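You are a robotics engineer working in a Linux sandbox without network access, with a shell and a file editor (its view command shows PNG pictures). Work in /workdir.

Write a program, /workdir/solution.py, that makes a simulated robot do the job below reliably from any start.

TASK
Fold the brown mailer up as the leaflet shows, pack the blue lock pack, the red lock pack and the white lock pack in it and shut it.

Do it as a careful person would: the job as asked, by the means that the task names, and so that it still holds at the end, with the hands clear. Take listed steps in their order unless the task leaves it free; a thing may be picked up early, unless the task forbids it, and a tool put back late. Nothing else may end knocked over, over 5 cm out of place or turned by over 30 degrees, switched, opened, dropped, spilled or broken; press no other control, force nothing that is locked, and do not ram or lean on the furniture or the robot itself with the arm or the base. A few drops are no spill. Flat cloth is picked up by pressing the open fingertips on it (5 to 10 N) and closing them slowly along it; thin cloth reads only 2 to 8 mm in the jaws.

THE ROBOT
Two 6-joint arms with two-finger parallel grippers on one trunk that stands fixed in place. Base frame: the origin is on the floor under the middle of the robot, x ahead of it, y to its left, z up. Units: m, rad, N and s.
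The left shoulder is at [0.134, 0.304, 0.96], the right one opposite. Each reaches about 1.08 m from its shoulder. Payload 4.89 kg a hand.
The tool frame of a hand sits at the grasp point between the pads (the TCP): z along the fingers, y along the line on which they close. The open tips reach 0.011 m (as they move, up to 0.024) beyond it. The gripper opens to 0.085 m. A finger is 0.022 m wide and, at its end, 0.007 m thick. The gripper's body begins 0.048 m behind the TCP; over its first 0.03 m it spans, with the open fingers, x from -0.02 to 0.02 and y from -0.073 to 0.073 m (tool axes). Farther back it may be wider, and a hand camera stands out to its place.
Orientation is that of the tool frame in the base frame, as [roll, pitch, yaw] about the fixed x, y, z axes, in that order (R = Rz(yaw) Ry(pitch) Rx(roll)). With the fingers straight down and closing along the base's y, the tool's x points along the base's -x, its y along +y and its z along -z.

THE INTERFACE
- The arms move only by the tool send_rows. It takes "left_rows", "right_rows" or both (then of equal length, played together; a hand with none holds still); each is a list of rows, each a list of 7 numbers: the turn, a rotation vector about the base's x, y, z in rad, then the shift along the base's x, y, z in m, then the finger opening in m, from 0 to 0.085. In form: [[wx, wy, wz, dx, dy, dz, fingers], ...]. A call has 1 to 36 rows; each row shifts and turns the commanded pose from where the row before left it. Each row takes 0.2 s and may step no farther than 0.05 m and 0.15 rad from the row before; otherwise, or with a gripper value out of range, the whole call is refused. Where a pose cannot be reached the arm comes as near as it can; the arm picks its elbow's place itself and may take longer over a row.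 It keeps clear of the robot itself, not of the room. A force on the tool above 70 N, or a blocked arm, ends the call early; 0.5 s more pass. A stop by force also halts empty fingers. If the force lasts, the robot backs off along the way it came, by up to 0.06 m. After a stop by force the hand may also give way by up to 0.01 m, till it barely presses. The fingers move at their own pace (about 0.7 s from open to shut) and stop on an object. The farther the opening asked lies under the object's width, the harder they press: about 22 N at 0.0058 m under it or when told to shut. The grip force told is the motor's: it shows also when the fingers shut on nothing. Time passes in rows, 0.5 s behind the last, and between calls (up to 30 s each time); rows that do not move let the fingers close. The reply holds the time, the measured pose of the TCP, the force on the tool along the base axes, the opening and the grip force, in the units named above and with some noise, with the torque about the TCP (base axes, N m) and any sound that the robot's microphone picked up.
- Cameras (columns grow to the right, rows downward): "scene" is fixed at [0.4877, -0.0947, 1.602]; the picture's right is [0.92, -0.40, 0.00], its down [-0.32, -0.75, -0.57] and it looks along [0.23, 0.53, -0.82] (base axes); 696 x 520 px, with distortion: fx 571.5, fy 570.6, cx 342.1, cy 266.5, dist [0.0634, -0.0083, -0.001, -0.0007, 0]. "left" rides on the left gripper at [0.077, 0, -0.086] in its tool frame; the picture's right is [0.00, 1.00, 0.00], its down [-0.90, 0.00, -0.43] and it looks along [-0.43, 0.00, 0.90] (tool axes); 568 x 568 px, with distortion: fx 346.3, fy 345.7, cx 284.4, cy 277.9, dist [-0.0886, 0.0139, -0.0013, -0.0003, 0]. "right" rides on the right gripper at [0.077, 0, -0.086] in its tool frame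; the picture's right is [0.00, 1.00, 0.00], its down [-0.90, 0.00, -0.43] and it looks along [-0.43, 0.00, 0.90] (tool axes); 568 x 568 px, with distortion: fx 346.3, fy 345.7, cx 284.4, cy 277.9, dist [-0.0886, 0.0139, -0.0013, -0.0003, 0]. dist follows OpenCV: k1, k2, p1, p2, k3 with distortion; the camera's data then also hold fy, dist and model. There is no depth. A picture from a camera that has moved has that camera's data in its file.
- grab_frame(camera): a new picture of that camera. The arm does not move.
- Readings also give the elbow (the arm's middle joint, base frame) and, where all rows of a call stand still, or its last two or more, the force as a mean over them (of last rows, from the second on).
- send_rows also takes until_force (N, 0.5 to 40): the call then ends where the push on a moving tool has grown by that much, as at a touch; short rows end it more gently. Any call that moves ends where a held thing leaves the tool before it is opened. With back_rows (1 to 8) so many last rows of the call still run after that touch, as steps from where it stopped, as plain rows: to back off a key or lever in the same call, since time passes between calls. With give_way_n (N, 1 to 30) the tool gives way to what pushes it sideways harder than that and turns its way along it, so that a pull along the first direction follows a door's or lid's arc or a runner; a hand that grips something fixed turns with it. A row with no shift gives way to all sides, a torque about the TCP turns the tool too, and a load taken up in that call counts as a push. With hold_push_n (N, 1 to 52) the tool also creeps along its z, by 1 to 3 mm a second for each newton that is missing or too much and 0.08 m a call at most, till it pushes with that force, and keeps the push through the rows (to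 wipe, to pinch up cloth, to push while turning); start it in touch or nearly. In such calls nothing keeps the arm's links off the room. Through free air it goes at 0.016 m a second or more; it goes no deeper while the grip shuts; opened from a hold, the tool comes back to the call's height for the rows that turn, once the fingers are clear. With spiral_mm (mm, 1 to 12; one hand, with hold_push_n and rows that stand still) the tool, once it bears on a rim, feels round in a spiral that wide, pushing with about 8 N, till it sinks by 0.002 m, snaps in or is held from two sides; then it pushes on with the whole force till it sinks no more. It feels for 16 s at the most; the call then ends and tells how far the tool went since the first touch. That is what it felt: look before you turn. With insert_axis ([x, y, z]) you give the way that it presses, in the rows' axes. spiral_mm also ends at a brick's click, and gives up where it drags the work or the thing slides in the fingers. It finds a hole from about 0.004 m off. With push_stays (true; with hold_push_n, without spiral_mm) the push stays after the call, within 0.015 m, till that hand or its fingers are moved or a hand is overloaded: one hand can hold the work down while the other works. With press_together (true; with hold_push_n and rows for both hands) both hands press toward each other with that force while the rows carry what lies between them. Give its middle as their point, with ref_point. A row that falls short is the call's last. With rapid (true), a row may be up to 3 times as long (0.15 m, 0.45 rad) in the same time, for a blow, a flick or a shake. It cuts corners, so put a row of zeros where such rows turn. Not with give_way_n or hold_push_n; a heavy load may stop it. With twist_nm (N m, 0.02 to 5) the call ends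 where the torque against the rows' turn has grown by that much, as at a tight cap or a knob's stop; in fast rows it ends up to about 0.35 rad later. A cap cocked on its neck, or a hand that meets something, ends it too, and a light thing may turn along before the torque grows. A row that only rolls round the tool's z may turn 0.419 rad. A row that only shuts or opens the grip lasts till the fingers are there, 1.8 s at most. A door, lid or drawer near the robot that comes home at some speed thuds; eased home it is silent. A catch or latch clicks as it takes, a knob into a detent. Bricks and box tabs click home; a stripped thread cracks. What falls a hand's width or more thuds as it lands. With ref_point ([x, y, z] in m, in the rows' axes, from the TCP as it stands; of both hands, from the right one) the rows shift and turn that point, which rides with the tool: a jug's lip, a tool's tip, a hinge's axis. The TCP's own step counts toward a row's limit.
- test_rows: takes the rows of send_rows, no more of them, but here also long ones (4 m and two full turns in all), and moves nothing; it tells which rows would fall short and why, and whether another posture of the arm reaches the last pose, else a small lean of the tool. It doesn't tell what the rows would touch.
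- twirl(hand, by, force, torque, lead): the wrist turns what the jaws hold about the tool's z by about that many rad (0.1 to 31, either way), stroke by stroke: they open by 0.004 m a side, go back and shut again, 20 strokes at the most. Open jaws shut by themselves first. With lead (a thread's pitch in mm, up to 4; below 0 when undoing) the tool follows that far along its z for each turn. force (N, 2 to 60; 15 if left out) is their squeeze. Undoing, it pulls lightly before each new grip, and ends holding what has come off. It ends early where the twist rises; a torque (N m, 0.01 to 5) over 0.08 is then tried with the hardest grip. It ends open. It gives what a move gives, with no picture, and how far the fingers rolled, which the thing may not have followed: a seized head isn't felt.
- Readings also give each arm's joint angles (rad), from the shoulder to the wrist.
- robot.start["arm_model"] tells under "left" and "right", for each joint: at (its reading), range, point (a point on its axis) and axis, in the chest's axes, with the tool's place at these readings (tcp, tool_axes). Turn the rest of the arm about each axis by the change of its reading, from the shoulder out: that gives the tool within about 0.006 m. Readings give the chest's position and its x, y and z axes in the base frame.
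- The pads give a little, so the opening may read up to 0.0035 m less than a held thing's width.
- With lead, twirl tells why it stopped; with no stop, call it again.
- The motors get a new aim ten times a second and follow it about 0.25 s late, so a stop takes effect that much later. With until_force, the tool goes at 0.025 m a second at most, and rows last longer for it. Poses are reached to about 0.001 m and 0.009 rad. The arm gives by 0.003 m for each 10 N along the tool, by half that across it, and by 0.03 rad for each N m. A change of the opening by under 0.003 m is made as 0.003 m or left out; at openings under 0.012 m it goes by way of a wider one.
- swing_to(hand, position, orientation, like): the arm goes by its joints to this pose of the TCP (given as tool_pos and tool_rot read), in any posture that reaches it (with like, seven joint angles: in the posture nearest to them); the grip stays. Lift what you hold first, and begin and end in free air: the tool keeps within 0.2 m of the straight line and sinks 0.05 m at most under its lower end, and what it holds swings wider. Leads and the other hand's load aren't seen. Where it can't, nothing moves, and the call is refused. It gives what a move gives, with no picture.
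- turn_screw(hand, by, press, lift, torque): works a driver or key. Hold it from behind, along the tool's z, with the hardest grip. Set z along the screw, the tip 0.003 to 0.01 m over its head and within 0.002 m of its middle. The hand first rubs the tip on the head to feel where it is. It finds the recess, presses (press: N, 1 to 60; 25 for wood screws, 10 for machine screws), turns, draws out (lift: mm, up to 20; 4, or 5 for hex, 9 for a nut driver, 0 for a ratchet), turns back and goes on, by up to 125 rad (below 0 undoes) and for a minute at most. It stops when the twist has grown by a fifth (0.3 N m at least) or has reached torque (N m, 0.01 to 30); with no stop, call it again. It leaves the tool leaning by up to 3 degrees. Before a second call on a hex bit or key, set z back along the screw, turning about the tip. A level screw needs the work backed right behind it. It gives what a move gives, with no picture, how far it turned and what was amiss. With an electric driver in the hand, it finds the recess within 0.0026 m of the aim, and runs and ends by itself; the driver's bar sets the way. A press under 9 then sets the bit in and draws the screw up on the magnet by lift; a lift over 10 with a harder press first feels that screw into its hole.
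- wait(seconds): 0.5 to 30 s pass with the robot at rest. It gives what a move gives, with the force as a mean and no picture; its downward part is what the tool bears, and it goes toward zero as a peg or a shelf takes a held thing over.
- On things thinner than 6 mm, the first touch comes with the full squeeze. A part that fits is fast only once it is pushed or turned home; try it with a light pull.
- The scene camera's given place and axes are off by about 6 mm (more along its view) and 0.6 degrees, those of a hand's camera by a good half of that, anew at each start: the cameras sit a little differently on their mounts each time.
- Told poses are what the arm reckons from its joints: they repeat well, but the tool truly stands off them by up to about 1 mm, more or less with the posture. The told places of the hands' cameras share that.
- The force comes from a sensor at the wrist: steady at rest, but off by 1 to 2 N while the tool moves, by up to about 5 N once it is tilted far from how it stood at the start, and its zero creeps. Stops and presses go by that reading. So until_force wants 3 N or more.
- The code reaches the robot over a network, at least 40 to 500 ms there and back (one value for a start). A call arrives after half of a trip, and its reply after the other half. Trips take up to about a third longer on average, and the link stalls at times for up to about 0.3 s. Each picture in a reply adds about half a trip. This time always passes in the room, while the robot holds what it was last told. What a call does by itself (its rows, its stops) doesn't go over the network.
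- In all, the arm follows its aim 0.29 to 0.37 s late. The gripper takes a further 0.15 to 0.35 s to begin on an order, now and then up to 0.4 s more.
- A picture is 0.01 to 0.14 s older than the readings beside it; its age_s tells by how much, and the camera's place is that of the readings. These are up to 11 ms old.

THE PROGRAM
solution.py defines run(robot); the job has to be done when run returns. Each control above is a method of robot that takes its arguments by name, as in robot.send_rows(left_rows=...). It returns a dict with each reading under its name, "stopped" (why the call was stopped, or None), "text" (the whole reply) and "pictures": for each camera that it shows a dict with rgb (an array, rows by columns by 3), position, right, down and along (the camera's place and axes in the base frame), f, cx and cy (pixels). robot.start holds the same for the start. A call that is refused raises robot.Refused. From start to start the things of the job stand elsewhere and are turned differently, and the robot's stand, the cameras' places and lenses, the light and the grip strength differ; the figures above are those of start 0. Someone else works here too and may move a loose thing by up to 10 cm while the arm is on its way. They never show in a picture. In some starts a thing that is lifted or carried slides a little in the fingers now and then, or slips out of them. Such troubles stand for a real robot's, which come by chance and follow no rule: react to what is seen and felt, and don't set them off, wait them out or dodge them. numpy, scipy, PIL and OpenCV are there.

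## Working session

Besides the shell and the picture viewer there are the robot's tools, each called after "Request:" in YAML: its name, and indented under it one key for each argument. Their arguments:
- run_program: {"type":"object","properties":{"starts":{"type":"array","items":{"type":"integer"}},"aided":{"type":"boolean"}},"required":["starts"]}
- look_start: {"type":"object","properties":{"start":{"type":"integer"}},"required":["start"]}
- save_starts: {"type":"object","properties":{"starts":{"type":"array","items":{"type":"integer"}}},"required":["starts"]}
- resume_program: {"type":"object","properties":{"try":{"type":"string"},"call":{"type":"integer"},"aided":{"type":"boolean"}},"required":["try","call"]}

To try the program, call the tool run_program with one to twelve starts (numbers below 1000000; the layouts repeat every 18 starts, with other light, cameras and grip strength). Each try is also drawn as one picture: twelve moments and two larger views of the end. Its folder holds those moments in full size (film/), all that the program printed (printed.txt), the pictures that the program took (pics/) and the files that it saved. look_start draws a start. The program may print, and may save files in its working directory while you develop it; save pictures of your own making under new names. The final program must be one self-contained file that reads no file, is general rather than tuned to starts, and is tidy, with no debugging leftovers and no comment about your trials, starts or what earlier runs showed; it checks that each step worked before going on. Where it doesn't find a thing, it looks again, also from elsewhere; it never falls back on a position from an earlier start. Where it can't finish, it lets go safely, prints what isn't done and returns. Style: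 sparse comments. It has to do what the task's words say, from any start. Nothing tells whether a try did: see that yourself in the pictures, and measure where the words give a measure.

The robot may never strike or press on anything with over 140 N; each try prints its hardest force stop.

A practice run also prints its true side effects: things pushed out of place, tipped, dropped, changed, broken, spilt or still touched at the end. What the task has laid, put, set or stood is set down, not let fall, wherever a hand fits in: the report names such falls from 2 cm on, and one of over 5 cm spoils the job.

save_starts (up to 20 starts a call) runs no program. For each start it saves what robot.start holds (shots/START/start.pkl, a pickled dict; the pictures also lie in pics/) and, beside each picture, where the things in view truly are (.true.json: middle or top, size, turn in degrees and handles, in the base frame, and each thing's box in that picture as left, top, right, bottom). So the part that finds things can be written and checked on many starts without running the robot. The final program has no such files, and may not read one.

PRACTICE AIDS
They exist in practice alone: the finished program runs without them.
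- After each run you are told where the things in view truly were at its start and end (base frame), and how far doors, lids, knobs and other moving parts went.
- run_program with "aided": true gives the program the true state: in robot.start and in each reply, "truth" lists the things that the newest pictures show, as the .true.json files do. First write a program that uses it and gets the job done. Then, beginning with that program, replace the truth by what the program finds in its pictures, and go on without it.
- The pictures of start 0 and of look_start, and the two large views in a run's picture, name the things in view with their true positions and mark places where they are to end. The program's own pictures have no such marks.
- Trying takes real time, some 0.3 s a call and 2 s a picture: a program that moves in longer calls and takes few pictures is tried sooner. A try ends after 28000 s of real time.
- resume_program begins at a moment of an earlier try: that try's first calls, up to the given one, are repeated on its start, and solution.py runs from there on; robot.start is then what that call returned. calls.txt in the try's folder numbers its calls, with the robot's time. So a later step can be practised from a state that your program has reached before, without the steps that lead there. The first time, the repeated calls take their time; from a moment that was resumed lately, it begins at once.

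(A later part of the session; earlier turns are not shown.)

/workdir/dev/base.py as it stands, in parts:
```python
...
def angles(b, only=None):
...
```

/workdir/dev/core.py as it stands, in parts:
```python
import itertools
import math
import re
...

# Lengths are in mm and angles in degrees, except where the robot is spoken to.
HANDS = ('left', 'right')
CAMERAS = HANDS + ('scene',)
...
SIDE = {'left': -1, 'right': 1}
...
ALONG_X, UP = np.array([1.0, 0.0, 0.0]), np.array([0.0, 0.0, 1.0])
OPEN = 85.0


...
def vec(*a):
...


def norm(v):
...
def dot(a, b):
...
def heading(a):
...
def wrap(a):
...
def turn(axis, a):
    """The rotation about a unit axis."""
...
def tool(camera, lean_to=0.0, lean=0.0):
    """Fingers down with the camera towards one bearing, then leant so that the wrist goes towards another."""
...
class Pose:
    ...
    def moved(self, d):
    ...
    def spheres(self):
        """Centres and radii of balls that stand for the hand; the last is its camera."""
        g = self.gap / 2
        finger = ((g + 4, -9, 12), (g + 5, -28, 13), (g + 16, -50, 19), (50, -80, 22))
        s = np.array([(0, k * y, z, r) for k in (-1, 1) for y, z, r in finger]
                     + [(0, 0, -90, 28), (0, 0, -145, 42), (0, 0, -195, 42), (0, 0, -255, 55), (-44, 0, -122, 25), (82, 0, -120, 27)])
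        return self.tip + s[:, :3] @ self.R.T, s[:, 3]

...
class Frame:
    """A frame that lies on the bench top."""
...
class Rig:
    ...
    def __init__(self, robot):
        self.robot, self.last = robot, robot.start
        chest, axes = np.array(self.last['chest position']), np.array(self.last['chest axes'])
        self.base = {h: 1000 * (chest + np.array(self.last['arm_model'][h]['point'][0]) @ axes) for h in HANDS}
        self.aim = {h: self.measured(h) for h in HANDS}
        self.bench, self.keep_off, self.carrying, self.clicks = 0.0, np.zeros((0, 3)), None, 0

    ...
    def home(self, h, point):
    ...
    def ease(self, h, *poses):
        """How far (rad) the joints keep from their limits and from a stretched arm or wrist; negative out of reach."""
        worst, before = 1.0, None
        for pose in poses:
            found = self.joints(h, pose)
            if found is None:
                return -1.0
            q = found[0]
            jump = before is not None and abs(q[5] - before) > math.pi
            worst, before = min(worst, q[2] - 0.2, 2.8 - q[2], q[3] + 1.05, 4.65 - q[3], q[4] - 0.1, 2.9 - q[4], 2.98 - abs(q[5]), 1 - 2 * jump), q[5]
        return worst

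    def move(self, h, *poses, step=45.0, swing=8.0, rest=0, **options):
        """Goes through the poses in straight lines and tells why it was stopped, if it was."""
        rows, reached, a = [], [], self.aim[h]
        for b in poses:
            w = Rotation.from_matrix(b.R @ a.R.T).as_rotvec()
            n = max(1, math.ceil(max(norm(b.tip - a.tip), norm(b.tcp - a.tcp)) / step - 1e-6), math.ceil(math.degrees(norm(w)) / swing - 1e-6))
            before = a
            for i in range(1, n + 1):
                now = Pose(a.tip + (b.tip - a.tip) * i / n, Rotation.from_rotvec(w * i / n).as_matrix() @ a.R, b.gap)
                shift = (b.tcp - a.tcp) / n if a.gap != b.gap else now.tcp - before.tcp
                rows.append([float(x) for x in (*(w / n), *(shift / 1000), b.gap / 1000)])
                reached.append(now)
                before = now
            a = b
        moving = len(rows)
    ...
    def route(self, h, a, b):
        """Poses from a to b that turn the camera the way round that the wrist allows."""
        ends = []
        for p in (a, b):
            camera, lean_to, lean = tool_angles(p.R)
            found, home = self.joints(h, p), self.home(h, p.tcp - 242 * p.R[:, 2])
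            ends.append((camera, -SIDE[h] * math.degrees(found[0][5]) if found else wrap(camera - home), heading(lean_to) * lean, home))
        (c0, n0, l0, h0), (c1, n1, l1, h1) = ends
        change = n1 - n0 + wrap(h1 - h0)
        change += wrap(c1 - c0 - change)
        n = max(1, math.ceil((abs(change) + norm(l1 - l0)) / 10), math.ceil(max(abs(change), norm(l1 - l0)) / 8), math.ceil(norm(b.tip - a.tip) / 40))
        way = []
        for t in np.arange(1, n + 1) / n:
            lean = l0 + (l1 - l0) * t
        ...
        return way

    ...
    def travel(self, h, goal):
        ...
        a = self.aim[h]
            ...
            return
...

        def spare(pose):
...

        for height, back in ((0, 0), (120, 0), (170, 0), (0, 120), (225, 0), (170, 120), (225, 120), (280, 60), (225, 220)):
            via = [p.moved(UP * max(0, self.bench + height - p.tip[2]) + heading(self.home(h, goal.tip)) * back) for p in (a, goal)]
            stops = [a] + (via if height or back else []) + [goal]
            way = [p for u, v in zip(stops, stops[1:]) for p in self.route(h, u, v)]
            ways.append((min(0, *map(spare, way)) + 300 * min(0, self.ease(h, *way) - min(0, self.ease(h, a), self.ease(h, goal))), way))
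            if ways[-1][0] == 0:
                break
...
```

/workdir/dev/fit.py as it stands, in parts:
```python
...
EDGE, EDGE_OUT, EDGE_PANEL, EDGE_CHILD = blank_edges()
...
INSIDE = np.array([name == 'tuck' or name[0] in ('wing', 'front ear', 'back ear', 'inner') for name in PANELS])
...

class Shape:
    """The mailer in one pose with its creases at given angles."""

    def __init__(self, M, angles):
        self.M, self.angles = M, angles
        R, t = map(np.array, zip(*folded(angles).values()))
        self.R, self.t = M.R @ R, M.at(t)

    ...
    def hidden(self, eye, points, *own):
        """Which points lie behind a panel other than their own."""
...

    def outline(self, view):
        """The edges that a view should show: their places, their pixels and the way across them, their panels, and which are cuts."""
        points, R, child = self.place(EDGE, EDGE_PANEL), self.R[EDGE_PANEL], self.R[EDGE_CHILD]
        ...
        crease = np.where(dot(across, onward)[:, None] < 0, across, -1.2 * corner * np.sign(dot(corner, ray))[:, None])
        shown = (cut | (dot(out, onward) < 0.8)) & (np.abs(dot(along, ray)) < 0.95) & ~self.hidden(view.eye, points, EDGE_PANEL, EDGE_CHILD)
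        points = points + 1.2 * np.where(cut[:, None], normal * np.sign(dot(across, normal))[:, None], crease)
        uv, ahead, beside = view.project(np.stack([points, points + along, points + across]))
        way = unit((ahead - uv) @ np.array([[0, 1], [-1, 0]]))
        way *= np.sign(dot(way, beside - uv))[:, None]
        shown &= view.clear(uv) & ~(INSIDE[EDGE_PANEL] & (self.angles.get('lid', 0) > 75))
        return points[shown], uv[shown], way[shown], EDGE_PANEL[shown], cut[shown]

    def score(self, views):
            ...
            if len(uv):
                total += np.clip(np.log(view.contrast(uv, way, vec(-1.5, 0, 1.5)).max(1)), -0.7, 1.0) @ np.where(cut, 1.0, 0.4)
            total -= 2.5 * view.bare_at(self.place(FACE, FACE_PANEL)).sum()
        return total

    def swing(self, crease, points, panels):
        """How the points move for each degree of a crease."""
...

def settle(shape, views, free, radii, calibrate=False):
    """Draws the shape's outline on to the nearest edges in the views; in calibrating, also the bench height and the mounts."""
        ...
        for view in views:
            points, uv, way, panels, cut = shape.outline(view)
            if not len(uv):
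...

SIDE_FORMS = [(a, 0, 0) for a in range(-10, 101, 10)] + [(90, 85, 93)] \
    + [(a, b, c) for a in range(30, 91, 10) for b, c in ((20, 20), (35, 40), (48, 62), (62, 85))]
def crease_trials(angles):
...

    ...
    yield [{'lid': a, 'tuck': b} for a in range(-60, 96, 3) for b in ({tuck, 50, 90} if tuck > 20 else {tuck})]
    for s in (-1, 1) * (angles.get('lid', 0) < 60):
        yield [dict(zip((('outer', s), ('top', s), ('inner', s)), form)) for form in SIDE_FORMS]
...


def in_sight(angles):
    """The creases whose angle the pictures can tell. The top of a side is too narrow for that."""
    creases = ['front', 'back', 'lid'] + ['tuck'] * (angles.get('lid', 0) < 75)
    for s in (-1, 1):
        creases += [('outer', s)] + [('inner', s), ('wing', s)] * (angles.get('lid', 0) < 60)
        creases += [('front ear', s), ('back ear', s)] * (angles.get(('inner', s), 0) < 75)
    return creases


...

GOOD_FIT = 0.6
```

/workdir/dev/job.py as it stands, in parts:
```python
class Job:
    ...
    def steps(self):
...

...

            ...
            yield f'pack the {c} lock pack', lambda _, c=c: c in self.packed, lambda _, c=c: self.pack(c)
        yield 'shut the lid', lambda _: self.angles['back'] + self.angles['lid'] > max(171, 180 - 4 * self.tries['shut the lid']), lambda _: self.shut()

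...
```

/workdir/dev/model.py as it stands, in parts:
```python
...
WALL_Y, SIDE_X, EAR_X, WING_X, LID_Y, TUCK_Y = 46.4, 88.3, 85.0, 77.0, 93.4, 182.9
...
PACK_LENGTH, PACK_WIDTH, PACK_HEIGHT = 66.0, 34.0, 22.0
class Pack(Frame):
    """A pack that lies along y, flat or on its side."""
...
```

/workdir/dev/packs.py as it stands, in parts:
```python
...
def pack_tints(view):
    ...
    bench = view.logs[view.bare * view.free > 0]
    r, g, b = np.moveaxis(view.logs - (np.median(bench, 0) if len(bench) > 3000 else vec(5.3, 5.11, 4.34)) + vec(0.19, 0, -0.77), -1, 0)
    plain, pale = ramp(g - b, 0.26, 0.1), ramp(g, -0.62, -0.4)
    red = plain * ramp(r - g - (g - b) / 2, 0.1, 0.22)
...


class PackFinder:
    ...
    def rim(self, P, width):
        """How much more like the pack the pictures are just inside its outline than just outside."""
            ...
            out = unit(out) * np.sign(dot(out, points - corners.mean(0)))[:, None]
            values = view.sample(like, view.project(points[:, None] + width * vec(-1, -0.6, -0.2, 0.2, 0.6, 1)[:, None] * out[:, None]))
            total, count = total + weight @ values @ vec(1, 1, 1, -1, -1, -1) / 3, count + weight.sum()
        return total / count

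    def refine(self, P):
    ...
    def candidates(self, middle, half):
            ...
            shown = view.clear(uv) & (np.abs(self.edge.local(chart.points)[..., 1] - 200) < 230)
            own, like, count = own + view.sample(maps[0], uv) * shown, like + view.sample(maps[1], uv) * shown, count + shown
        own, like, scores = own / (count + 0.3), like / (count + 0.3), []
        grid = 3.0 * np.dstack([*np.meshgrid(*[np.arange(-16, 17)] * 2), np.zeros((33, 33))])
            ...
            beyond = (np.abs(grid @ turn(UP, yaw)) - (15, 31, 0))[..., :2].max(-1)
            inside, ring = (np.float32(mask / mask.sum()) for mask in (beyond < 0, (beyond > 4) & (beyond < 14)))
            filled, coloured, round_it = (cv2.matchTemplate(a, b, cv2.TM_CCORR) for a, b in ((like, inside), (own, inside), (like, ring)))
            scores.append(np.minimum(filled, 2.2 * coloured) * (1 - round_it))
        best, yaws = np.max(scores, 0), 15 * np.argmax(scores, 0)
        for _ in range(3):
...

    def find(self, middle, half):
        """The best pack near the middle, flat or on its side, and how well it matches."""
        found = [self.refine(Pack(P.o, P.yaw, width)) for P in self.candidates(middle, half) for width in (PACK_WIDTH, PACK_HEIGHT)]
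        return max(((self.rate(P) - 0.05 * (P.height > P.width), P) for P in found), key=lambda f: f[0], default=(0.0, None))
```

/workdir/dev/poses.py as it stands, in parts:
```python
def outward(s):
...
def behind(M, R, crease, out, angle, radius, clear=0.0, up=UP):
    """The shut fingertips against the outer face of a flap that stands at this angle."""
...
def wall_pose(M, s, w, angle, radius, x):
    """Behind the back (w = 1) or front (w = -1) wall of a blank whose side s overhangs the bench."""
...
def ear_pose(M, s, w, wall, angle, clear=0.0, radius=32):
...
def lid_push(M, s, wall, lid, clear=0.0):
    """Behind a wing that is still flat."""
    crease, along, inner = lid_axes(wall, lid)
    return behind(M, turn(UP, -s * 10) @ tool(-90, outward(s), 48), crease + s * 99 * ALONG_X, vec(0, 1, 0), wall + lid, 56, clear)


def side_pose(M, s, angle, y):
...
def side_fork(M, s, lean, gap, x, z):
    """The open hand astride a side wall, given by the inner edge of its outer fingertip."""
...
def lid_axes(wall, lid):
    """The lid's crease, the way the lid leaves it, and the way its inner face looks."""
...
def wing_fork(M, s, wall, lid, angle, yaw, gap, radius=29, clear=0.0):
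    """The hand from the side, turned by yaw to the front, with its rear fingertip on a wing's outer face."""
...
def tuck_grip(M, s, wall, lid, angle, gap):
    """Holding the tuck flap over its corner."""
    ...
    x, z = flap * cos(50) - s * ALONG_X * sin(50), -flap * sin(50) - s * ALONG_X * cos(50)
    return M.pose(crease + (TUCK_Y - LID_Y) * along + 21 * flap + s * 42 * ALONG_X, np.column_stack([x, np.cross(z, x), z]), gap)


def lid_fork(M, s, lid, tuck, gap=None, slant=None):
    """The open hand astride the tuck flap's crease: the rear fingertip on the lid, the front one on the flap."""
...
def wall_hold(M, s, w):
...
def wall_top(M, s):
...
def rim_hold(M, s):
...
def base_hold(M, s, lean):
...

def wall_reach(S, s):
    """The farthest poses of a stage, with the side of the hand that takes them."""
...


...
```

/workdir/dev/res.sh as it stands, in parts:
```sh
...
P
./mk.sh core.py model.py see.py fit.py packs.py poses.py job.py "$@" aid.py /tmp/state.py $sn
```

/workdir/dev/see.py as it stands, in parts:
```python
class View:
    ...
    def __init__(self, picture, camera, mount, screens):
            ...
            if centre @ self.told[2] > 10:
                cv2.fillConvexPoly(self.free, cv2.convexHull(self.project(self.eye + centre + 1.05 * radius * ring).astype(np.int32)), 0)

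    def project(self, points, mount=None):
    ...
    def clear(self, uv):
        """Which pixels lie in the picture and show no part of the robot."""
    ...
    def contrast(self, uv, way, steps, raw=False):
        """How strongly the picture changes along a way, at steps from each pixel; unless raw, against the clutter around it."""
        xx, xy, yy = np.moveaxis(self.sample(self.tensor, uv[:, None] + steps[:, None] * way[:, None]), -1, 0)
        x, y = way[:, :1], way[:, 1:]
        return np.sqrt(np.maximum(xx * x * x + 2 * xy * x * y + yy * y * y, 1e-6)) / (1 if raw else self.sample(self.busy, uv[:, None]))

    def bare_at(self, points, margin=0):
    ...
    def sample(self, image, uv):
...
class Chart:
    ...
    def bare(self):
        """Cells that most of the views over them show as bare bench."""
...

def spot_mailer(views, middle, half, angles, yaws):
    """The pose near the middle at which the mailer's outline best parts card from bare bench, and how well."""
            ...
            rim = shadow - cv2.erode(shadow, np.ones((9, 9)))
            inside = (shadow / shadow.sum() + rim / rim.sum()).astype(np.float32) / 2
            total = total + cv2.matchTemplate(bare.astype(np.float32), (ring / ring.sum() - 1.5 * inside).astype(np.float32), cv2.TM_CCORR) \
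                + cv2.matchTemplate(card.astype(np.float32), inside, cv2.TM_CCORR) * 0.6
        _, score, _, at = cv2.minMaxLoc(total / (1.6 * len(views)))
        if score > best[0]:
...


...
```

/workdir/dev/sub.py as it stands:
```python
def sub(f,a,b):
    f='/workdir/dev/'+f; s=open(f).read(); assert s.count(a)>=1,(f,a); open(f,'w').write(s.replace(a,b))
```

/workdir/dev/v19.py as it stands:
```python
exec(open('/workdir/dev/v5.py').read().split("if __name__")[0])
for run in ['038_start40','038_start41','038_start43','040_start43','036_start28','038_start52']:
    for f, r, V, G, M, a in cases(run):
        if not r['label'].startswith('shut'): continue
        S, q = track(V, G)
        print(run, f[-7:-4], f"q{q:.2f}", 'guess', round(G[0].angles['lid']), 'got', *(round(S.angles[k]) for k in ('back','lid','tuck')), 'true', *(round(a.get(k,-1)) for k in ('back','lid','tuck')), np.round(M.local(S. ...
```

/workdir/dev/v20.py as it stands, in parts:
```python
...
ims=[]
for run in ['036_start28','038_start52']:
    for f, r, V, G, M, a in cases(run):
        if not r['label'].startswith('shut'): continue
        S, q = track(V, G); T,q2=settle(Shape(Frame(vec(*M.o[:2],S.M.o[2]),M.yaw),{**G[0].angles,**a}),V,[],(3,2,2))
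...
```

View /workdir/dev/m0.png

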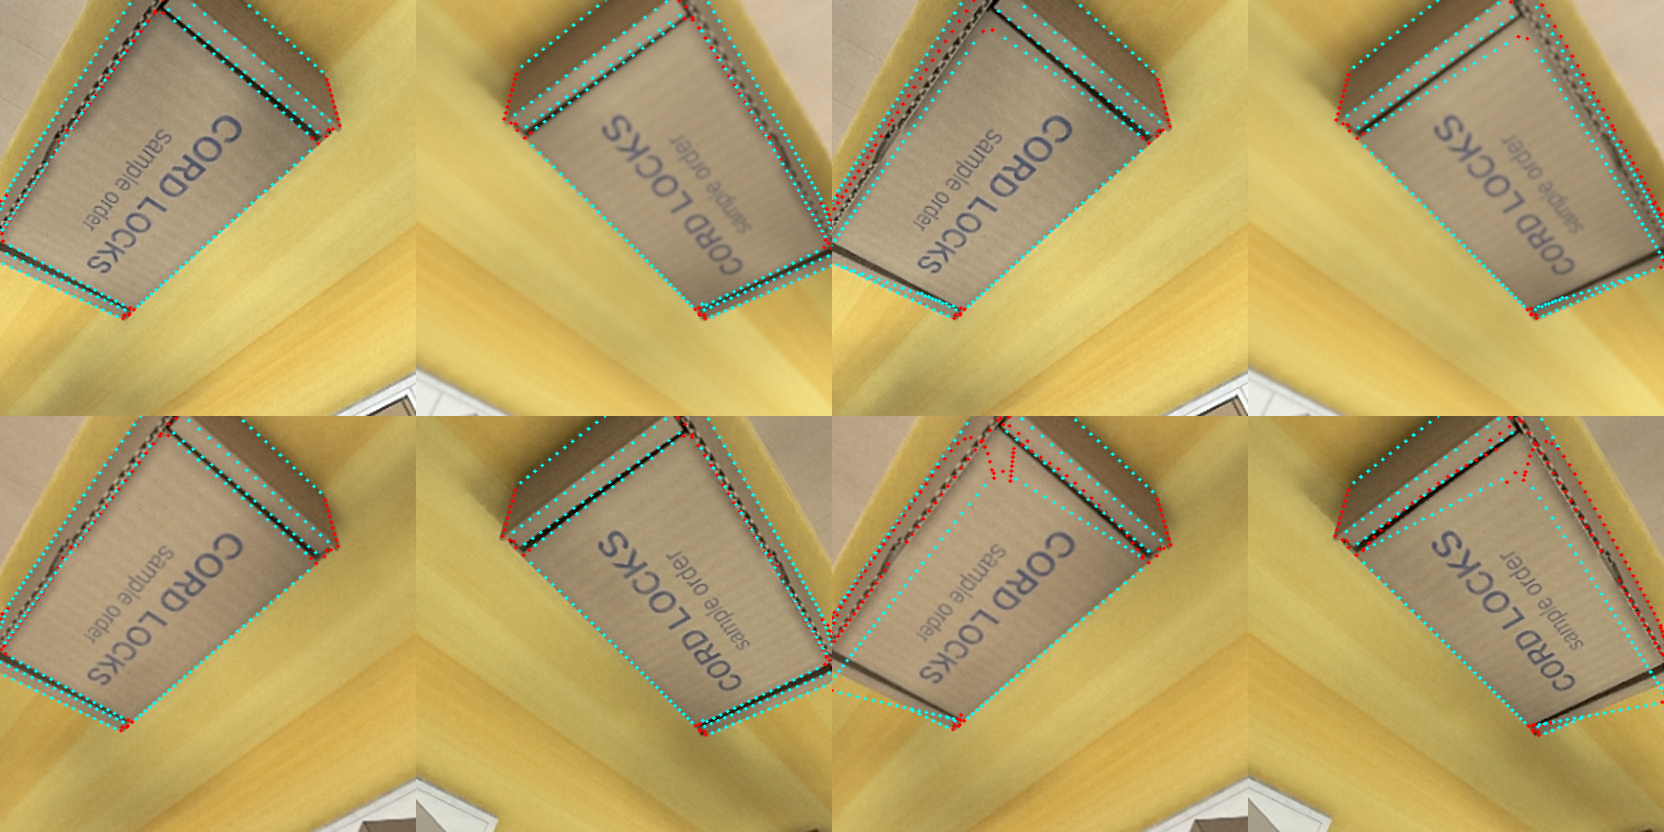

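```bash
cd /workdir/dev && export OMP_NUM_THREADS=1 OPENBLAS_NUM_THREADS=1; python3 - <<'E'
from sub import sub
sub('fit.py', """~(INSIDE[EDGE_PANEL] & (self.angles.get('lid', 0) > 75))""", """~(INSIDE[EDGE_PANEL] & covered(self.angles))""")
sub('fit.py', """class Shape:""", """def covered(angles):
    return angles.get('lid', 0) > 60


class Shape:""")
sub('fit.py', """    for s in (-1, 1) * (angles.get('lid', 0) < 60):""", """    for s in () if covered(angles) else (-1, 1):""")
sub('fit.py', """    creases = ['front', 'back', 'lid'] + ['tuck'] * (angles.get('lid', 0) < 75)
    for s in (-1, 1):
        creases += [('outer', s)] + [('inner', s), ('wing', s)] * (angles.get('lid', 0) < 60)
        creases += [('front ear', s), ('back ear', s)] * (angles.get(('inner', s), 0) < 75)
    return creases
""", """    creases = ['front', 'back', 'lid', ('outer', -1), ('outer', 1)]
    if not covered(angles):
        creases.append('tuck')
        for s in (-1, 1):
            creases += [('inner', s), ('wing', s)] + [('front ear', s), ('back ear', s)] * (angles.get(('inner', s), 0) < 75)
    return creases
""")
sub('job.py', "max(171, 180 - 4 * self.tries['shut the lid'])", "max(171, 181 - 3 * self.tries['shut the lid'])")
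E
python3 v19.py & python3 v17.py 050_start62:21 050_start57:22 050_start59:22 050_start64:22 050_start66:23 050_start68:26 050_start71:21 050_start72:21 050_start73:28 050_start78:22 050_start88:23 047_start55:36 047_start56:24 047_start65:43| sed -e 's/Lfe.*| true/| true/' -e 's/Lfe.*//' > o17.txt; wait; cat o17.txt
```

```text
038_start40 051 q0.27 guess -24 got 26 67 12 true 90 12 93 [ -1. -50.]
038_start40 054 q0.77 guess 91 got 91 68 93 true 91 68 102 [0. 1.]
038_start40 056 q0.71 guess 91 got 91 69 102 true 91 69 102 [0. 0.]
038_start40 058 q0.73 guess 91 got 91 68 102 true 91 69 102 [1. 1.]
038_start41 049 q0.84 guess 91 got 91 45 78 true 91 45 84 [ 1. -0.]
038_start41 051 q0.68 guess 91 got 91 94 89 true 91 80 98 [ 0. -1.]
038_start41 053 q0.72 guess 91 got 91 94 89 true 91 81 97 [ 1. -0.]
038_start41 055 q0.85 guess 91 got 91 80 97 true 91 80 97 [ 1. -0.]
038_start43 045 q0.75 guess 91 got 91 19 100 true 91 19 103 [0. 0.]
038_start43 048 q0.86 guess 91 got 90 49 100 true 89 49 103 [-1. -0.]
038_start43 050 q0.79 guess 91 got 91 55 100 true 91 56 103 [-1.  1.]
038_start43 052 q0.84 guess 91 got 91 55 100 true 91 56 103 [-0.  0.]
040_start43 045 q0.84 guess 91 got 90 55 -42 true 90 55 -43 [-0. -0.]
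036_start28 025 q0.82 guess 91 got 91 90 89 true 91 92 88 [-1.  0.]
038_start52 049 q0.86 guess 91 got 92 92 89 true 91 92 88 [-1. -1.]
050_start62:21 guess 230 track 255 0.78 fr=85 ba=92 li=91 tu=89 | true 230 0.69 fr=90 ba=90 li=92 tu=89 
050_start57:22 guess 238 track 252 0.81 fr=86 ba=92 li=90 tu=89 | true 242 0.77 fr=90 ba=90 li=92 tu=89 
050_start59:22 guess 220 track 249 0.68 fr=80 ba=92 li=90 tu=89 | true 227 0.76 fr=90 ba=90 li=92 tu=89 
050_start64:22 guess 253 track 259 0.86 fr=86 ba=92 li=90 tu=89 | true 252 0.78 fr=89 ba=90 li=92 tu=89 
050_start66:23 guess 236 track 247 0.81 fr=85 ba=92 li=90 tu=89 | true 231 0.77 fr=90 ba=90 li=92 tu=89 
050_start68:26 guess 255 track 275 0.76 fr=89 ba=92 li=90 tu=89 | true 275 0.78 fr=89 ba=91 li=92 tu=88 
050_start71:21 guess 249 track 262 0.83 fr=86 ba=92 li=91 tu=89 | true 254 0.77 fr=90 ba=90 li=92 tu=89 
050_start72:21 guess 250 track 258 0.89 fr=87 ba=92 li=90 tu=89 | true 254 0.84 fr=89 ba=91 li=92 tu=88 
050_start73:28 guess 268 track 267 0.78 fr=89 ba=92 li=90 tu=89 | true 270 0.78 fr=89 ba=91 li=92 tu=88 
050_start78:22 guess 254 track 263 0.83 fr=87 ba=92 li=91 tu=89 | true 253 0.8 fr=89 ba=90 li=92 tu=89 
050_start88:23 guess 254 track 260 0.87 fr=87 ba=92 li=91 tu=89 | true 257 0.81 fr=89 ba=90 li=92 tu=89 
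047_start55:36 guess -78 track 276 0.78 fr=89 ba=90 li=91 tu=89 | true 279 0.79 fr=89 ba=90 li=91 tu=89 
047_start56:24 guess 254 track 258 0.85 fr=85 ba=91 li=90 tu=89 | true 251 0.73 fr=90 ba=90 li=92 tu=89 
047_start65:43 guess 276 track 276 0.73 fr=89 ba=92 li=91 tu=89 | true 278 0.74 fr=90 ba=90 li=92 tu=89 
```

```bash
cd /workdir/dev && export OMP_NUM_THREADS=1 OPENBLAS_NUM_THREADS=1; sed -i "s/for run in \['036_start28','038_start52'\]/for run in ['038_start41']/; s/if not r\['label'\].startswith('shut'): continue/if f[-7:-4] not in ('051','053'): continue/" v20.py; python3 v20.py
```

```text
fr=90 ba=91 li=91 tu=89 Lfe=89 Lbe=89 Lw=98 Lo=89 Lt=94 Li=85 Rfe=89 Rbe=89 Rw=96 Ro=89 Rt=94 Ri=85
fr=85 ba=91 li=94 tu=89 Lfe=89 Lbe=89 Lw=98 Lo=90 Lt=94 Li=85 Rfe=89 Rbe=89 Rw=96 Ro=89 Rt=94 Ri=85 0.6761744966442953 237.10185909319108
fr=89 ba=91 li=80 tu=98 Lfe=89 Lbe=89 Lw=98 Lo=89 Lt=94 Li=85 Rfe=89 Rbe=89 Rw=96 Ro=89 Rt=94 Ri=85 0.6940559440559441 232.3604967922879
[(60, 185), (63, 133), (66, 167), (69, 183), (72, 195), (75, 215), (78, 232), (81, 232), (84, 225), (87, 218), (90, 229), (93, 233), (96, 235)]
fr=89 ba=91 li=91 tu=89 Lfe=89 Lbe=89 Lw=98 Lo=89 Lt=94 Li=85 Rfe=89 Rbe=89 Rw=96 Ro=89 Rt=94 Ri=85
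fr=85 ba=91 li=94 tu=89 Lfe=89 Lbe=89 Lw=98 Lo=90 Lt=94 Li=85 Rfe=89 Rbe=89 Rw=96 Ro=90 Rt=94 Ri=85 0.7164429530201343 239.03195944987363
fr=89 ba=91 li=81 tu=97 Lfe=89 Lbe=89 Lw=98 Lo=89 Lt=94 Li=85 Rfe=90 Rbe=89 Rw=96 Ro=89 Rt=94 Ri=85 0.7400346620450606 239.73781933956474
[(60, 177), (63, 126), (66, 167), (69, 176), (72, 193), (75, 207), (78, 230), (81, 240), (84, 234), (87, 222), (90, 234), (93, 237), (96, 239)]
```

View /workdir/dev/m0.png

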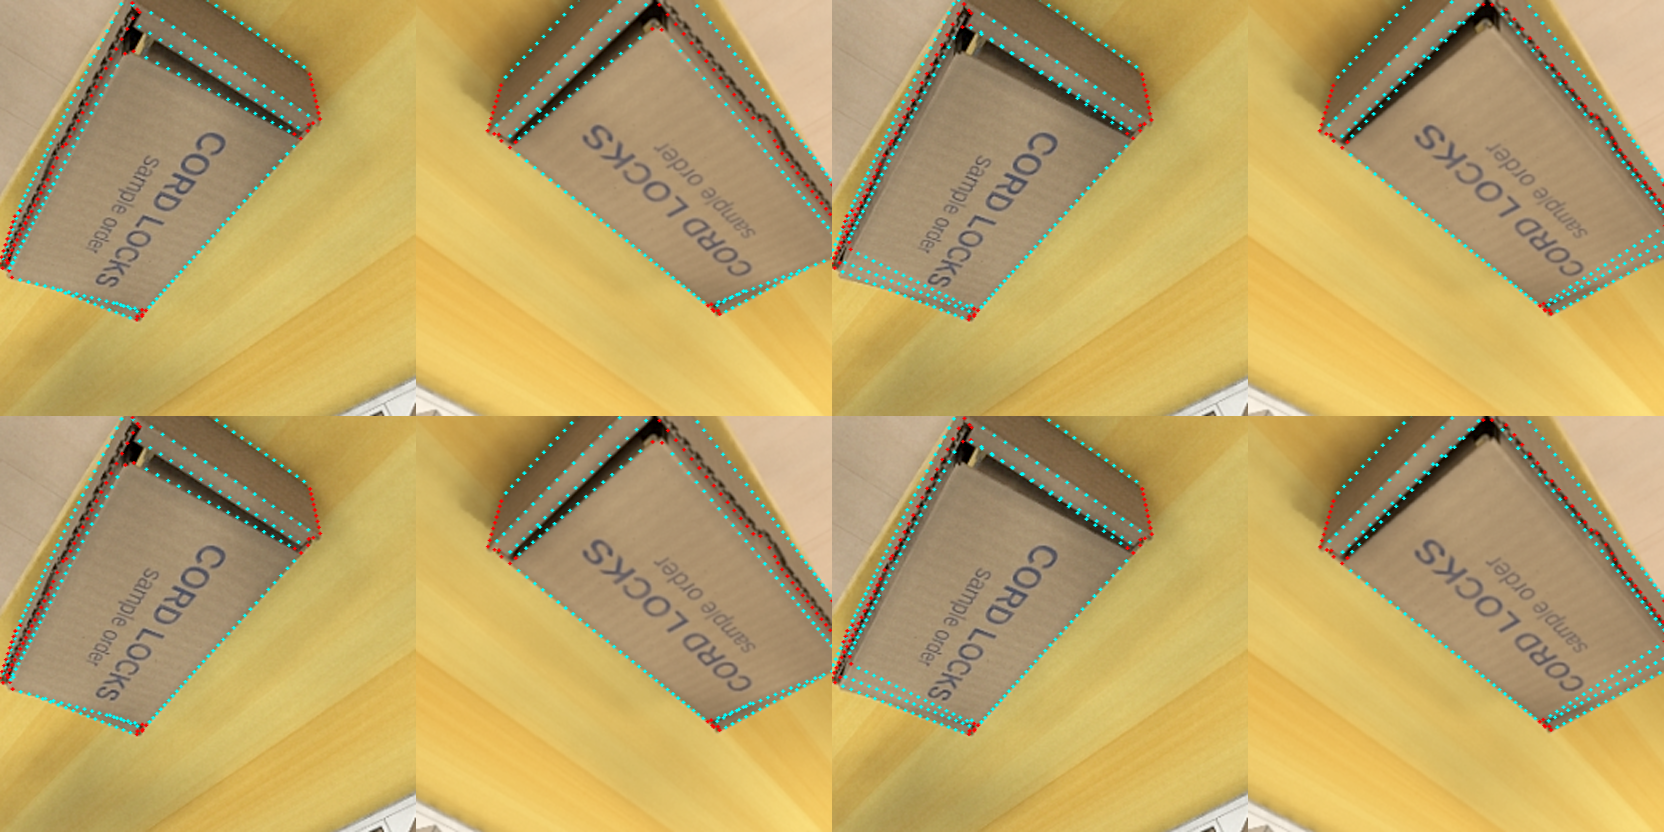

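```bash
cd /workdir/dev && export OMP_NUM_THREADS=1 OPENBLAS_NUM_THREADS=1; python3 - <<'E'
from sub import sub
sub('fit.py', """        shown &= view.clear(uv) & ~(INSIDE[EDGE_PANEL] & covered(self.angles))
""", """        shown &= view.clear(uv) & (inside | ~INSIDE[EDGE_PANEL])
""")
sub('fit.py', "    def outline(self, view):", "    def outline(self, view, inside=True):")
sub('fit.py', "points, uv, way, panels, cut = shape.outline(view)", "points, uv, way, panels, cut = shape.outline(view, not covered(shape.angles))")
sub('fit.py', """        self.M, self.angles = M, angles
        R, t""", """        if covered(angles):
            angles = {**angles, 'tuck': min(102, 271 - angles['back'] - angles['lid'])}
        self.M, self.angles = M, angles
        R, t""")
E
python3 v19.py > o19.txt & python3 v17.py 050_start62:21 050_start57:22 050_start59:22 050_start64:22 050_start66:23 050_start68:26 050_start71:21 050_start72:21 050_start73:28 050_start78:22 050_start88:23 047_start55:36 047_start56:24 047_start65:43| sed -e 's/Lfe.*| true/| true/' -e 's/Lfe.*//' > o17.txt; wait; cat o19.txt o17.txt
```

```text
038_start40 051 q0.30 guess -24 got 90 -19 128 true 90 12 93 [  1. -45.]
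038_start40 054 q0.74 guess 91 got 91 68 102 true 91 68 102 [0. 1.]
038_start40 056 q0.71 guess 91 got 91 69 102 true 91 69 102 [0. 0.]
038_start40 058 q0.73 guess 91 got 91 68 102 true 91 69 102 [1. 1.]
038_start41 049 q0.84 guess 91 got 91 45 78 true 91 45 84 [ 1. -0.]
038_start41 051 q0.83 guess 91 got 91 79 101 true 91 80 98 [ 0. -1.]
038_start41 053 q0.86 guess 91 got 91 80 100 true 91 81 97 [ 1. -0.]
038_start41 055 q0.85 guess 91 got 91 80 100 true 91 80 97 [ 1. -0.]
038_start43 045 q0.75 guess 91 got 91 19 100 true 91 19 103 [0. 0.]
038_start43 048 q0.86 guess 91 got 90 49 100 true 89 49 103 [-1. -0.]
038_start43 050 q0.79 guess 91 got 91 55 100 true 91 56 103 [-1.  1.]
038_start43 052 q0.84 guess 91 got 91 55 100 true 91 56 103 [-0.  0.]
040_start43 045 q0.81 guess 91 got 90 55 -42 true 90 55 -43 [-0. -0.]
036_start28 025 q0.83 guess 91 got 91 90 89 true 91 92 88 [-1.  0.]
038_start52 049 q0.86 guess 91 got 92 92 88 true 91 92 88 [-1. -1.]
050_start62:21 guess 268 track 308 0.78 fr=85 ba=92 li=91 tu=88 | true 248 0.69 fr=90 ba=90 li=92 tu=90 
050_start57:22 guess 254 track 269 0.82 fr=86 ba=92 li=93 tu=86 | true 261 0.77 fr=90 ba=90 li=92 tu=90 
050_start59:22 guess 254 track 282 0.84 fr=86 ba=92 li=90 tu=89 | true 244 0.76 fr=90 ba=90 li=92 tu=90 
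050_start64:22 guess 268 track 278 0.86 fr=86 ba=92 li=90 tu=89 | true 270 0.78 fr=89 ba=90 li=92 tu=90 
050_start66:23 guess 253 track 262 0.81 fr=85 ba=92 li=90 tu=89 | true 246 0.77 fr=90 ba=90 li=92 tu=90 
050_start68:26 guess 279 track 300 0.76 fr=89 ba=92 li=90 tu=89 | true 297 0.78 fr=89 ba=91 li=92 tu=88 
050_start71:21 guess 267 track 294 0.82 fr=86 ba=92 li=91 tu=89 | true 277 0.77 fr=90 ba=90 li=92 tu=90 
050_start72:21 guess 263 track 275 0.89 fr=87 ba=92 li=90 tu=89 | true 267 0.84 fr=89 ba=91 li=92 tu=88 
050_start73:28 guess 295 track 287 0.78 fr=89 ba=92 li=90 tu=89 | true 293 0.78 fr=89 ba=91 li=92 tu=88 
050_start78:22 guess 266 track 278 0.83 fr=87 ba=92 li=91 tu=89 | true 269 0.8 fr=89 ba=90 li=92 tu=90 
050_start88:23 guess 271 track 277 0.87 fr=87 ba=92 li=91 tu=88 | true 273 0.81 fr=89 ba=90 li=92 tu=90 
047_start55:36 guess -76 track 303 0.78 fr=89 ba=90 li=91 tu=90 | true 308 0.79 fr=89 ba=90 li=91 tu=90 
047_start56:24 guess 285 track 304 0.84 fr=86 ba=91 li=90 tu=90 | true 268 0.73 fr=90 ba=90 li=92 tu=90 
047_start65:43 guess 294 track 293 0.73 fr=89 ba=92 li=91 tu=88 | true 291 0.73 fr=90 ba=90 li=92 tu=90 
```

```bash
cd /workdir/dev && grep -H -B1 -A3 "left the tool\|slipped" /workdir/runs/050_start*/log.txt /workdir/runs/047_start*/log.txt | sed -e 's/.workdir.runs.//; s/.log.txt//' | cut -c1-190 | head -70
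```

```text
050_start68-[436 t=1219 r22] pack red: B[41. 75.] 14 off(1,0,-0) q[0.75] Li=91 b[-50.   6.] r[-2.  5.]
050_start68:   [444] row 3 (right hand): the held thing left the tool; 
050_start68:pack the white lock pack: the right hand was stopped on its way: stopped in row 3 (right hand): the held thing left the tool; the commanded pose is now the measured one
050_start68-   [453] white not sighted within 150 in 1 views
050_start68-   [453] white found 202 mm away
050_start68-[453 t=1268 r24] pack white: B[40. 75.] 14 off(-0,-0,0) q[0.77]  b[-49.   6.] r[-2.  4.]
--
050_start78-[383 t=973 r18] pack red: B[ 1. 63.] 1 off(0,0,-0) q[0.85]  b[-45.   5.] r[-1.  5.]
050_start78:   [391] row 6 (right hand): the held thing left the tool; 
050_start78:pack the white lock pack: the right hand was stopped on its way: stopped in row 6 (right hand): the held thing left the tool; the commanded pose is now the measured one
050_start78-   [400] white not sighted within 150 in 1 views
050_start78-   [400] white found 227 mm away
050_start78-[400 t=1020 r20] pack white: B[ 0. 63.] 1 off(-0,-0,0) q[0.86]  b[-45.   5.] r[-2.  5.]
```

```bash
cd /workdir/dev && for f in core model see fit packs poses job main; do awk -v f=$f 'length>135{print f":"NR":"length}' $f.py; done | tr '\n' ' '
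```

```text
core:206:150 core:214:143 core:261:136 core:265:150 core:304:137 see:29:137 see:52:136 see:107:141 fit:85:140 fit:114:137 fit:126:138 fit:128:151 fit:130:141 packs:10:136 packs:51:136 packs:83:138 poses:107:144 poses:115:139 poses:130:149 job:132:160 job:145:159 job:155:150 job:169:139 job:171:151 job:193:143 job:260:149 job:265:142 job:278:147 job:332:136 job:457:140 job:529:151 job:533:164 job:543:143 job:658:141 job:662:143 job:666:142 job:672:152 job:675:139 
```

```bash
cd /workdir/dev && mkdir -p bak7 && cp core.py model.py see.py fit.py packs.py poses.py job.py main.py bak7/ && python3 - <<'E'
from sub import sub
# core
sub('core.py', "import itertools\n", '''"""Folds the mailer, packs the three lock packs in it and shuts it.

A model of the blank is fitted to the hand cameras' pictures after every step, and the first step that
the fit shows not to be done is taken next. Walls are raised from below where they overhang the bench.
Lengths are in mm and angles in degrees, except where the robot is spoken to.
"""
import itertools
''')
sub('core.py', "# Lengths are in mm and angles in degrees, except where the robot is spoken to.\n", "")
sub('core.py', """OPEN = 85.0
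""", """COLOURS = ('blue', 'red', 'white')
OPEN = 85.0
WORK_HEIGHT = 750.0  # where the search for the bench top begins
GOOD_FIT = 0.6
EAR_IN = 80
""")
sub('core.py', """        s = np.array([(0, k * y, z, r) for k in (-1, 1) for y, z, r in finger]
                     + [(0, 0, -90, 28), (0, 0, -145, 42), (0, 0, -195, 42), (0, 0, -255, 55), (-44, 0, -122, 25), (82, 0, -120, 27)])
""", """        body = [(0, 0, -90, 28), (0, 0, -145, 42), (0, 0, -195, 42), (0, 0, -255, 55), (-44, 0, -122, 25), (82, 0, -120, 27)]
        s = np.array([(0, k * y, z, r) for k in (-1, 1) for y, z, r in finger] + body)
""")
sub('core.py', """Centres and radii of balls that stand for the hand; the last is its camera.""", """Centres and radii of balls that stand for the hand with its camera.""")
sub('core.py', "self.bench, self.keep_off, self.carrying, self.clicks = 0.0,", "self.bench, self.keep_off, self.carrying, self.clicks = WORK_HEIGHT,")
sub('core.py', """            q = found[0]
            jump = before is not None and abs(q[5] - before) > math.pi
            worst, before = min(worst, q[2] - 0.2, 2.8 - q[2], q[3] + 1.05, 4.65 - q[3], q[4] - 0.1, 2.9 - q[4], 2.98 - abs(q[5]), 1 - 2 * jump), q[5]
""", """            q = found[0]
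            if before is not None and abs(q[5] - before) > math.pi:
                return -1.0
            worst = min(worst, q[2] - 0.2, 2.8 - q[2], q[3] + 1.05, 4.65 - q[3], q[4] - 0.1, 2.9 - q[4], 2.98 - abs(q[5]))
            before = q[5]
""")
sub('core.py', """            n = max(1, math.ceil(max(norm(b.tip - a.tip), norm(b.tcp - a.tcp)) / step - 1e-6), math.ceil(math.degrees(norm(w)) / swing - 1e-6))
""", """            length = max(norm(b.tip - a.tip), norm(b.tcp - a.tcp))
            n = max(1, math.ceil(max(length / step, math.degrees(norm(w)) / swing) - 1e-6))
""")
sub('core.py', """            ends.append((camera, -SIDE[h] * math.degrees(found[0][5]) if found else wrap(camera - home), heading(lean_to) * lean, home))
""", """            roll = -SIDE[h] * math.degrees(found[0][5]) if found else wrap(camera - home)
            ends.append((camera, roll, heading(lean_to) * lean, home))
""")
sub('core.py', """        n = max(1, math.ceil((abs(change) + norm(l1 - l0)) / 10), math.ceil(max(abs(change), norm(l1 - l0)) / 8), math.ceil(norm(b.tip - a.tip) / 40))
""", """        turns = abs(change), norm(l1 - l0)
        n = max(1, math.ceil(max(sum(turns) / 10, max(turns) / 8, norm(b.tip - a.tip) / 40)))
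""")
sub('core.py', """            via = [p.moved(UP * max(0, self.bench + height - p.tip[2]) + heading(self.home(h, goal.tip)) * back) for p in (a, goal)]
""", """            aside = heading(self.home(h, goal.tip)) * back
            via = [p.moved(UP * max(0, self.bench + height - p.tip[2]) + aside) for p in (a, goal)]
""")
sub('core.py', """            ways.append((min(0, *map(spare, way)) + 300 * min(0, self.ease(h, *way) - min(0, self.ease(h, a), self.ease(h, goal))), way))
""", """            strain = min(0, self.ease(h, *way) - min(0, self.ease(h, a), self.ease(h, goal)))
            ways.append((min(0, *map(spare, way)) + 300 * strain, way))
""")
# see
sub('see.py', """                cv2.fillConvexPoly(self.free, cv2.convexHull(self.project(self.eye + centre + 1.05 * radius * ring).astype(np.int32)), 0)
""", """                outline = self.project(self.eye + centre + 1.05 * radius * ring)
                cv2.fillConvexPoly(self.free, cv2.convexHull(outline.astype(np.int32)), 0)
""")
sub('see.py', '''        """How strongly the picture changes along a way, at steps from each pixel; unless raw, against the clutter around it."""''',
 '''        """How strongly the picture changes along a way, at steps from each pixel; unless raw, against its surroundings."""''')
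sub('see.py', """        return np.sqrt(np.maximum(xx * x * x + 2 * xy * x * y + yy * y * y, 1e-6)) / (1 if raw else self.sample(self.busy, uv[:, None]))
""", """        strength = np.sqrt(np.maximum(xx * x * x + 2 * xy * x * y + yy * y * y, 1e-6))
        return strength if raw else strength / self.sample(self.busy, uv[:, None])
""")
sub('see.py', """            inside = (shadow / shadow.sum() + rim / rim.sum()).astype(np.float32) / 2
            total = total + cv2.matchTemplate(bare.astype(np.float32), (ring / ring.sum() - 1.5 * inside).astype(np.float32), cv2.TM_CCORR) \\
                + cv2.matchTemplate(card.astype(np.float32), inside, cv2.TM_CCORR) * 0.6
""", """            inside = (shadow / shadow.sum() + rim / rim.sum()) / 2
            total = total + correlate(bare, ring / ring.sum() - 1.5 * inside) + 0.6 * correlate(card, inside)
""")
sub('see.py', """def spot_mailer(""", """def correlate(image, kernel):
    return cv2.matchTemplate(np.float32(image), np.float32(kernel), cv2.TM_CCORR)


def spot_mailer(""")
# fit
sub('fit.py', "\n\nGOOD_FIT = 0.6\n", "")
sub('fit.py', '''        """The edges that a view should show: their places, their pixels and the way across them, their panels, and which are cuts."""''',
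 '''        """The edges that a view should show: their places, pixels, ways across and panels, and which of them are cuts."""''')
sub('fit.py', """        shown = (cut | (dot(out, onward) < 0.8)) & (np.abs(dot(along, ray)) < 0.95) & ~self.hidden(view.eye, points, EDGE_PANEL, EDGE_CHILD)
""", """        shown = (cut | (dot(out, onward) < 0.8)) & (np.abs(dot(along, ray)) < 0.95)
        shown &= ~self.hidden(view.eye, points, EDGE_PANEL, EDGE_CHILD)
""")
sub('fit.py', """                total += np.clip(np.log(view.contrast(uv, way, vec(-1.5, 0, 1.5)).max(1)), -0.7, 1.0) @ np.where(cut, 1.0, 0.4)
""", """                strength = view.contrast(uv, way, vec(-1.5, 0, 1.5)).max(1)
                total += np.clip(np.log(strength), -0.7, 1.0) @ np.where(cut, 1.0, 0.4)
""")
s = open('fit.py').read()
i, j = s.index('def settle('), s.index('SIDE_FORMS = ')
s = s[:i] + '''def nearest_edges(view, uv, way, radius):
    """How many pixels along its way the picture's nearest edge lies from each point, and how far to trust it."""
    steps = np.linspace(-radius, radius, radius + min(radius, 8) + 5)
    profile = np.log(view.contrast(uv, way, steps, raw=True))
    peak = (profile[:, 1:-1] >= profile[:, :-2]) & (profile[:, 1:-1] > profile[:, 2:])
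    best = np.argmax(profile[:, 1:-1] - 1.2 * (steps[1:-1] / radius) ** 2 - 9 * ~peak, 1)
    a, b, c = (profile[np.arange(len(uv)), best + k] for k in (0, 1, 2))
    between = np.clip((c - a) / np.maximum(4 * b - 2 * a - 2 * c, 1e-6), -0.5, 0.5)
    return steps[best + 1] + between * (steps[1] - steps[0]), np.clip(np.exp(b) / 0.25, 0, 1) * peak.any(1) * (b > np.log(0.04))


def settle(shape, views, free, radii, calibrate=False):
    """Draws the shape's outline on to the nearest edges in the views; in calibrating, also the bench height and the mounts."""
    first, cameras = shape, sorted({view.camera for view in views}) if calibrate else []
    mounts = [next(view.mount for view in views if view.camera == camera) for camera in cameras]
    stiff = np.array([1e-3] * 3 + [1e-3 if calibrate else 1e6] + [0.01] * len(free) + [1, 1, 1, 80, 80, 80] * len(cameras))
    for radius in radii:
        rows, misses, weights = [], [], []
        for view in views:
            points, uv, way, panels, cut = shape.outline(view, not covered(shape.angles))
            if not len(uv):
                continue
            miss, trust = nearest_edges(view, uv, way, radius)
            misses.append(miss)
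            weights.append(trust * np.where(cut, 1.0, 0.4))
            moves = [ALONG_X, heading(90), np.radians(np.cross(UP, points - shape.M.o)), UP]
            moves += [shape.swing(crease, points, panels) for crease in free]
            shifted = [view.project(points + move) for move in moves]
            for camera, step in itertools.product(cameras, np.eye(6)):
                shifted.append(view.project(points, view.mount + step) if camera == view.camera else uv)
            rows.append(dot(np.array(shifted) - uv, way).T)
        if not rows:
            return shape, 0.0
        J, miss, weight = np.vstack(rows), np.concatenate(misses), np.concatenate(weights)
        drift = np.concatenate([np.zeros(4), [shape.angles.get(c, 0) - first.angles.get(c, 0) for c in free]] + mounts)
        change = np.zeros(J.shape[1])
        for scale in (radius / 2, radius / 3, radius / 4, radius / 4):
            w = weight / (1 + ((miss - J @ change) / max(scale, 0.7)) ** 2)
            change = np.linalg.solve(J.T * w @ J + np.diag(stiff), J.T * w @ miss - stiff * drift)
        for i, mount in enumerate(mounts):
            mount += change[4 + len(free) + 6 * i:][:6]
        angles = {**shape.angles, **{crease: float(shape.angles.get(crease, 0) + d) for crease, d in zip(free, change[4:])}}
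        shape = Shape(Frame(shape.M.o + change[[0, 1, 3]], shape.M.yaw + change[2]), angles)
    return shape, float(np.mean((np.abs(miss - J @ change) < 1.5) & (weight > 0)))


''' + s[j:]
open('fit.py', 'w').write(s)
# packs
sub('packs.py', """    r, g, b = np.moveaxis(view.logs - (np.median(bench, 0) if len(bench) > 3000 else vec(5.3, 5.11, 4.34)) + vec(0.19, 0, -0.77), -1, 0)
""", """    light = np.median(bench, 0) - vec(0.19, 0, -0.77) if len(bench) > 3000 else 5.11
    r, g, b = np.moveaxis(view.logs - light, -1, 0)
""")
sub('packs.py', """            values = view.sample(like, view.project(points[:, None] + width * vec(-1, -0.6, -0.2, 0.2, 0.6, 1)[:, None] * out[:, None]))
""", """            across = width * vec(-1, -0.6, -0.2, 0.2, 0.6, 1)[:, None] * out[:, None]
            values = view.sample(like, view.project(points[:, None] + across))
""")
sub('packs.py', """            own, like, count = own + view.sample(maps[0], uv) * shown, like + view.sample(maps[1], uv) * shown, count + shown
""", """            own += view.sample(maps[0], uv) * shown
            like += view.sample(maps[1], uv) * shown
            count += shown
""")
sub('packs.py', """            inside, ring = (np.float32(mask / mask.sum()) for mask in (beyond < 0, (beyond > 4) & (beyond < 14)))
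            filled, coloured, round_it = (cv2.matchTemplate(a, b, cv2.TM_CCORR) for a, b in ((like, inside), (own, inside), (like, ring)))
            scores.append(np.minimum(filled, 2.2 * coloured) * (1 - round_it))
""", """            inside, ring = (mask / mask.sum() for mask in (beyond < 0, (beyond > 4) & (beyond < 14)))
            scores.append(np.minimum(correlate(like, inside), 2.2 * correlate(own, inside)) * (1 - correlate(like, ring)))
""")
sub('packs.py', """        found = [self.refine(Pack(P.o, P.yaw, width)) for P in self.candidates(middle, half) for width in (PACK_WIDTH, PACK_HEIGHT)]
""", """        widths = PACK_WIDTH, PACK_HEIGHT
        found = [self.refine(Pack(P.o, P.yaw, width)) for P in self.candidates(middle, half) for width in widths]
""")
# poses
sub('poses.py', """    crease, along, inner = lid_axes(wall, lid)
    return behind(M, turn(UP, -s * 10) @ tool(-90, outward(s), 48), crease + s * 99 * ALONG_X, vec(0, 1, 0), wall + lid, 56, clear)
""", """    crease = lid_axes(wall, lid)[0] + s * 99 * ALONG_X
    return behind(M, turn(UP, -s * 10) @ tool(-90, outward(s), 48), crease, vec(0, 1, 0), wall + lid, 56, clear)
""")
sub('poses.py', """    return M.pose(crease + (TUCK_Y - LID_Y) * along + 21 * flap + s * 42 * ALONG_X, np.column_stack([x, np.cross(z, x), z]), gap)
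""", """    tip = crease + (TUCK_Y - LID_Y) * along + 21 * flap + s * 42 * ALONG_X
    return M.pose(tip, np.column_stack([x, np.cross(z, x), z]), gap)
""")
s = open('poses.py').read()
s = s[:s.index('def wall_reach(')] + '''def raised(pose, height):
    return pose, pose.moved(height * UP)


def wall_reach(S, s):
    """The farthest poses of a stage, with the side of the hand that takes them."""
    back = [wall_pose(S, s, 1, *key) for key in ((-10, 160, 59), (98, 135, 10), (101, 35, -10))]
    yield s, (back[0].back(70), *back)
    yield -s, (wall_pose(S, s, -1, -30, 42, 59).back(70), wall_pose(S, s, -1, 158, 35, 59))
    for w in (-1, 1):
        yield -s * w, raised(wall_hold(S, s, w), 90)


def side_reach(F, side):
    for s in (side,) if side else (-1, 1):
        ears = [ear_pose(F, s, w, 90, -20) for w in (1, -1)]
        for pose in (side_pose(F, s, -20, -36), side_fork(F, s, 45, 40, 126, 44), *ears):
            yield s, (pose, pose.back(60))
        yield -s, raised(base_hold(F, -s, 12), 90)
        yield s, raised(wall_top(F, s), 50)
        if s > 0:
            yield s, (lid_push(F, s, 81, -24, 14).back(60), lid_push(F, s, 81, -24, 14))


def shut_reach(G, s):
    yield s, (lid_fork(G, s, -38, 0, 72, 100).back(55), lid_fork(G, s, 72, 108))
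    yield -s, raised(rim_hold(G, -s), 50)


def lid_reach(G, near):
    for s in (-1, 1):
        first, last, leaving = (wing_fork(G, s, 88, -30, *key) for key in ((32, 32, 52, 14, 31), (160, 32, 30), (80, 32, 30)))
        yield s, (first, last, leaving.back(70))
        yield s, raised(base_hold(G, s, 27), 90)
    tuck = [tuck_grip(G, near, 88, lid, angle, 7) for lid, angle in ((-24, 0), (-38, 55), (-52, 112))]
    yield near, (tuck[0].back(60), *tuck[1:])
    yield from shut_reach(G, near)
'''
open('poses.py', 'w').write(s)
E
for f in core model see fit packs poses main; do awk -v f=$f 'length>130{print f":"NR":"length": "$0}' $f.py; done; awk 'length>130{print NR}' job.py | tr '\n' ' '; tail -c 200 fit.py | cat -A | tail -4
```

```text
model:15:135:         'front': ('base', (0, -WALL_Y), (0, -1), both_halves([(EAR_X, -WALL_Y), (EAR_X, -92.5), (10, -92.5), (7, -85.4), (1, -82.5)])),
model:25:134:                 ('wing', 'lid', WING_X, [(WING_X, 96), (89, 100), (100, 110), (108, 122), (114.5, 136), (114.5, 163), (WING_X, 176)]),
fit:34:131:             out *= np.sign(out @ (a - corners.mean(0))) if name != 'front' else np.sign(cv2.contourArea(np.float32(outline), True))
82 132 145 155 169 171 193 260 265 278 332 403 457 525 529 533 543 658 662 666 672 675             best = shape, quality$
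        if quality > GOOD_FIT + 0.08:$
            break$
    return best$
```

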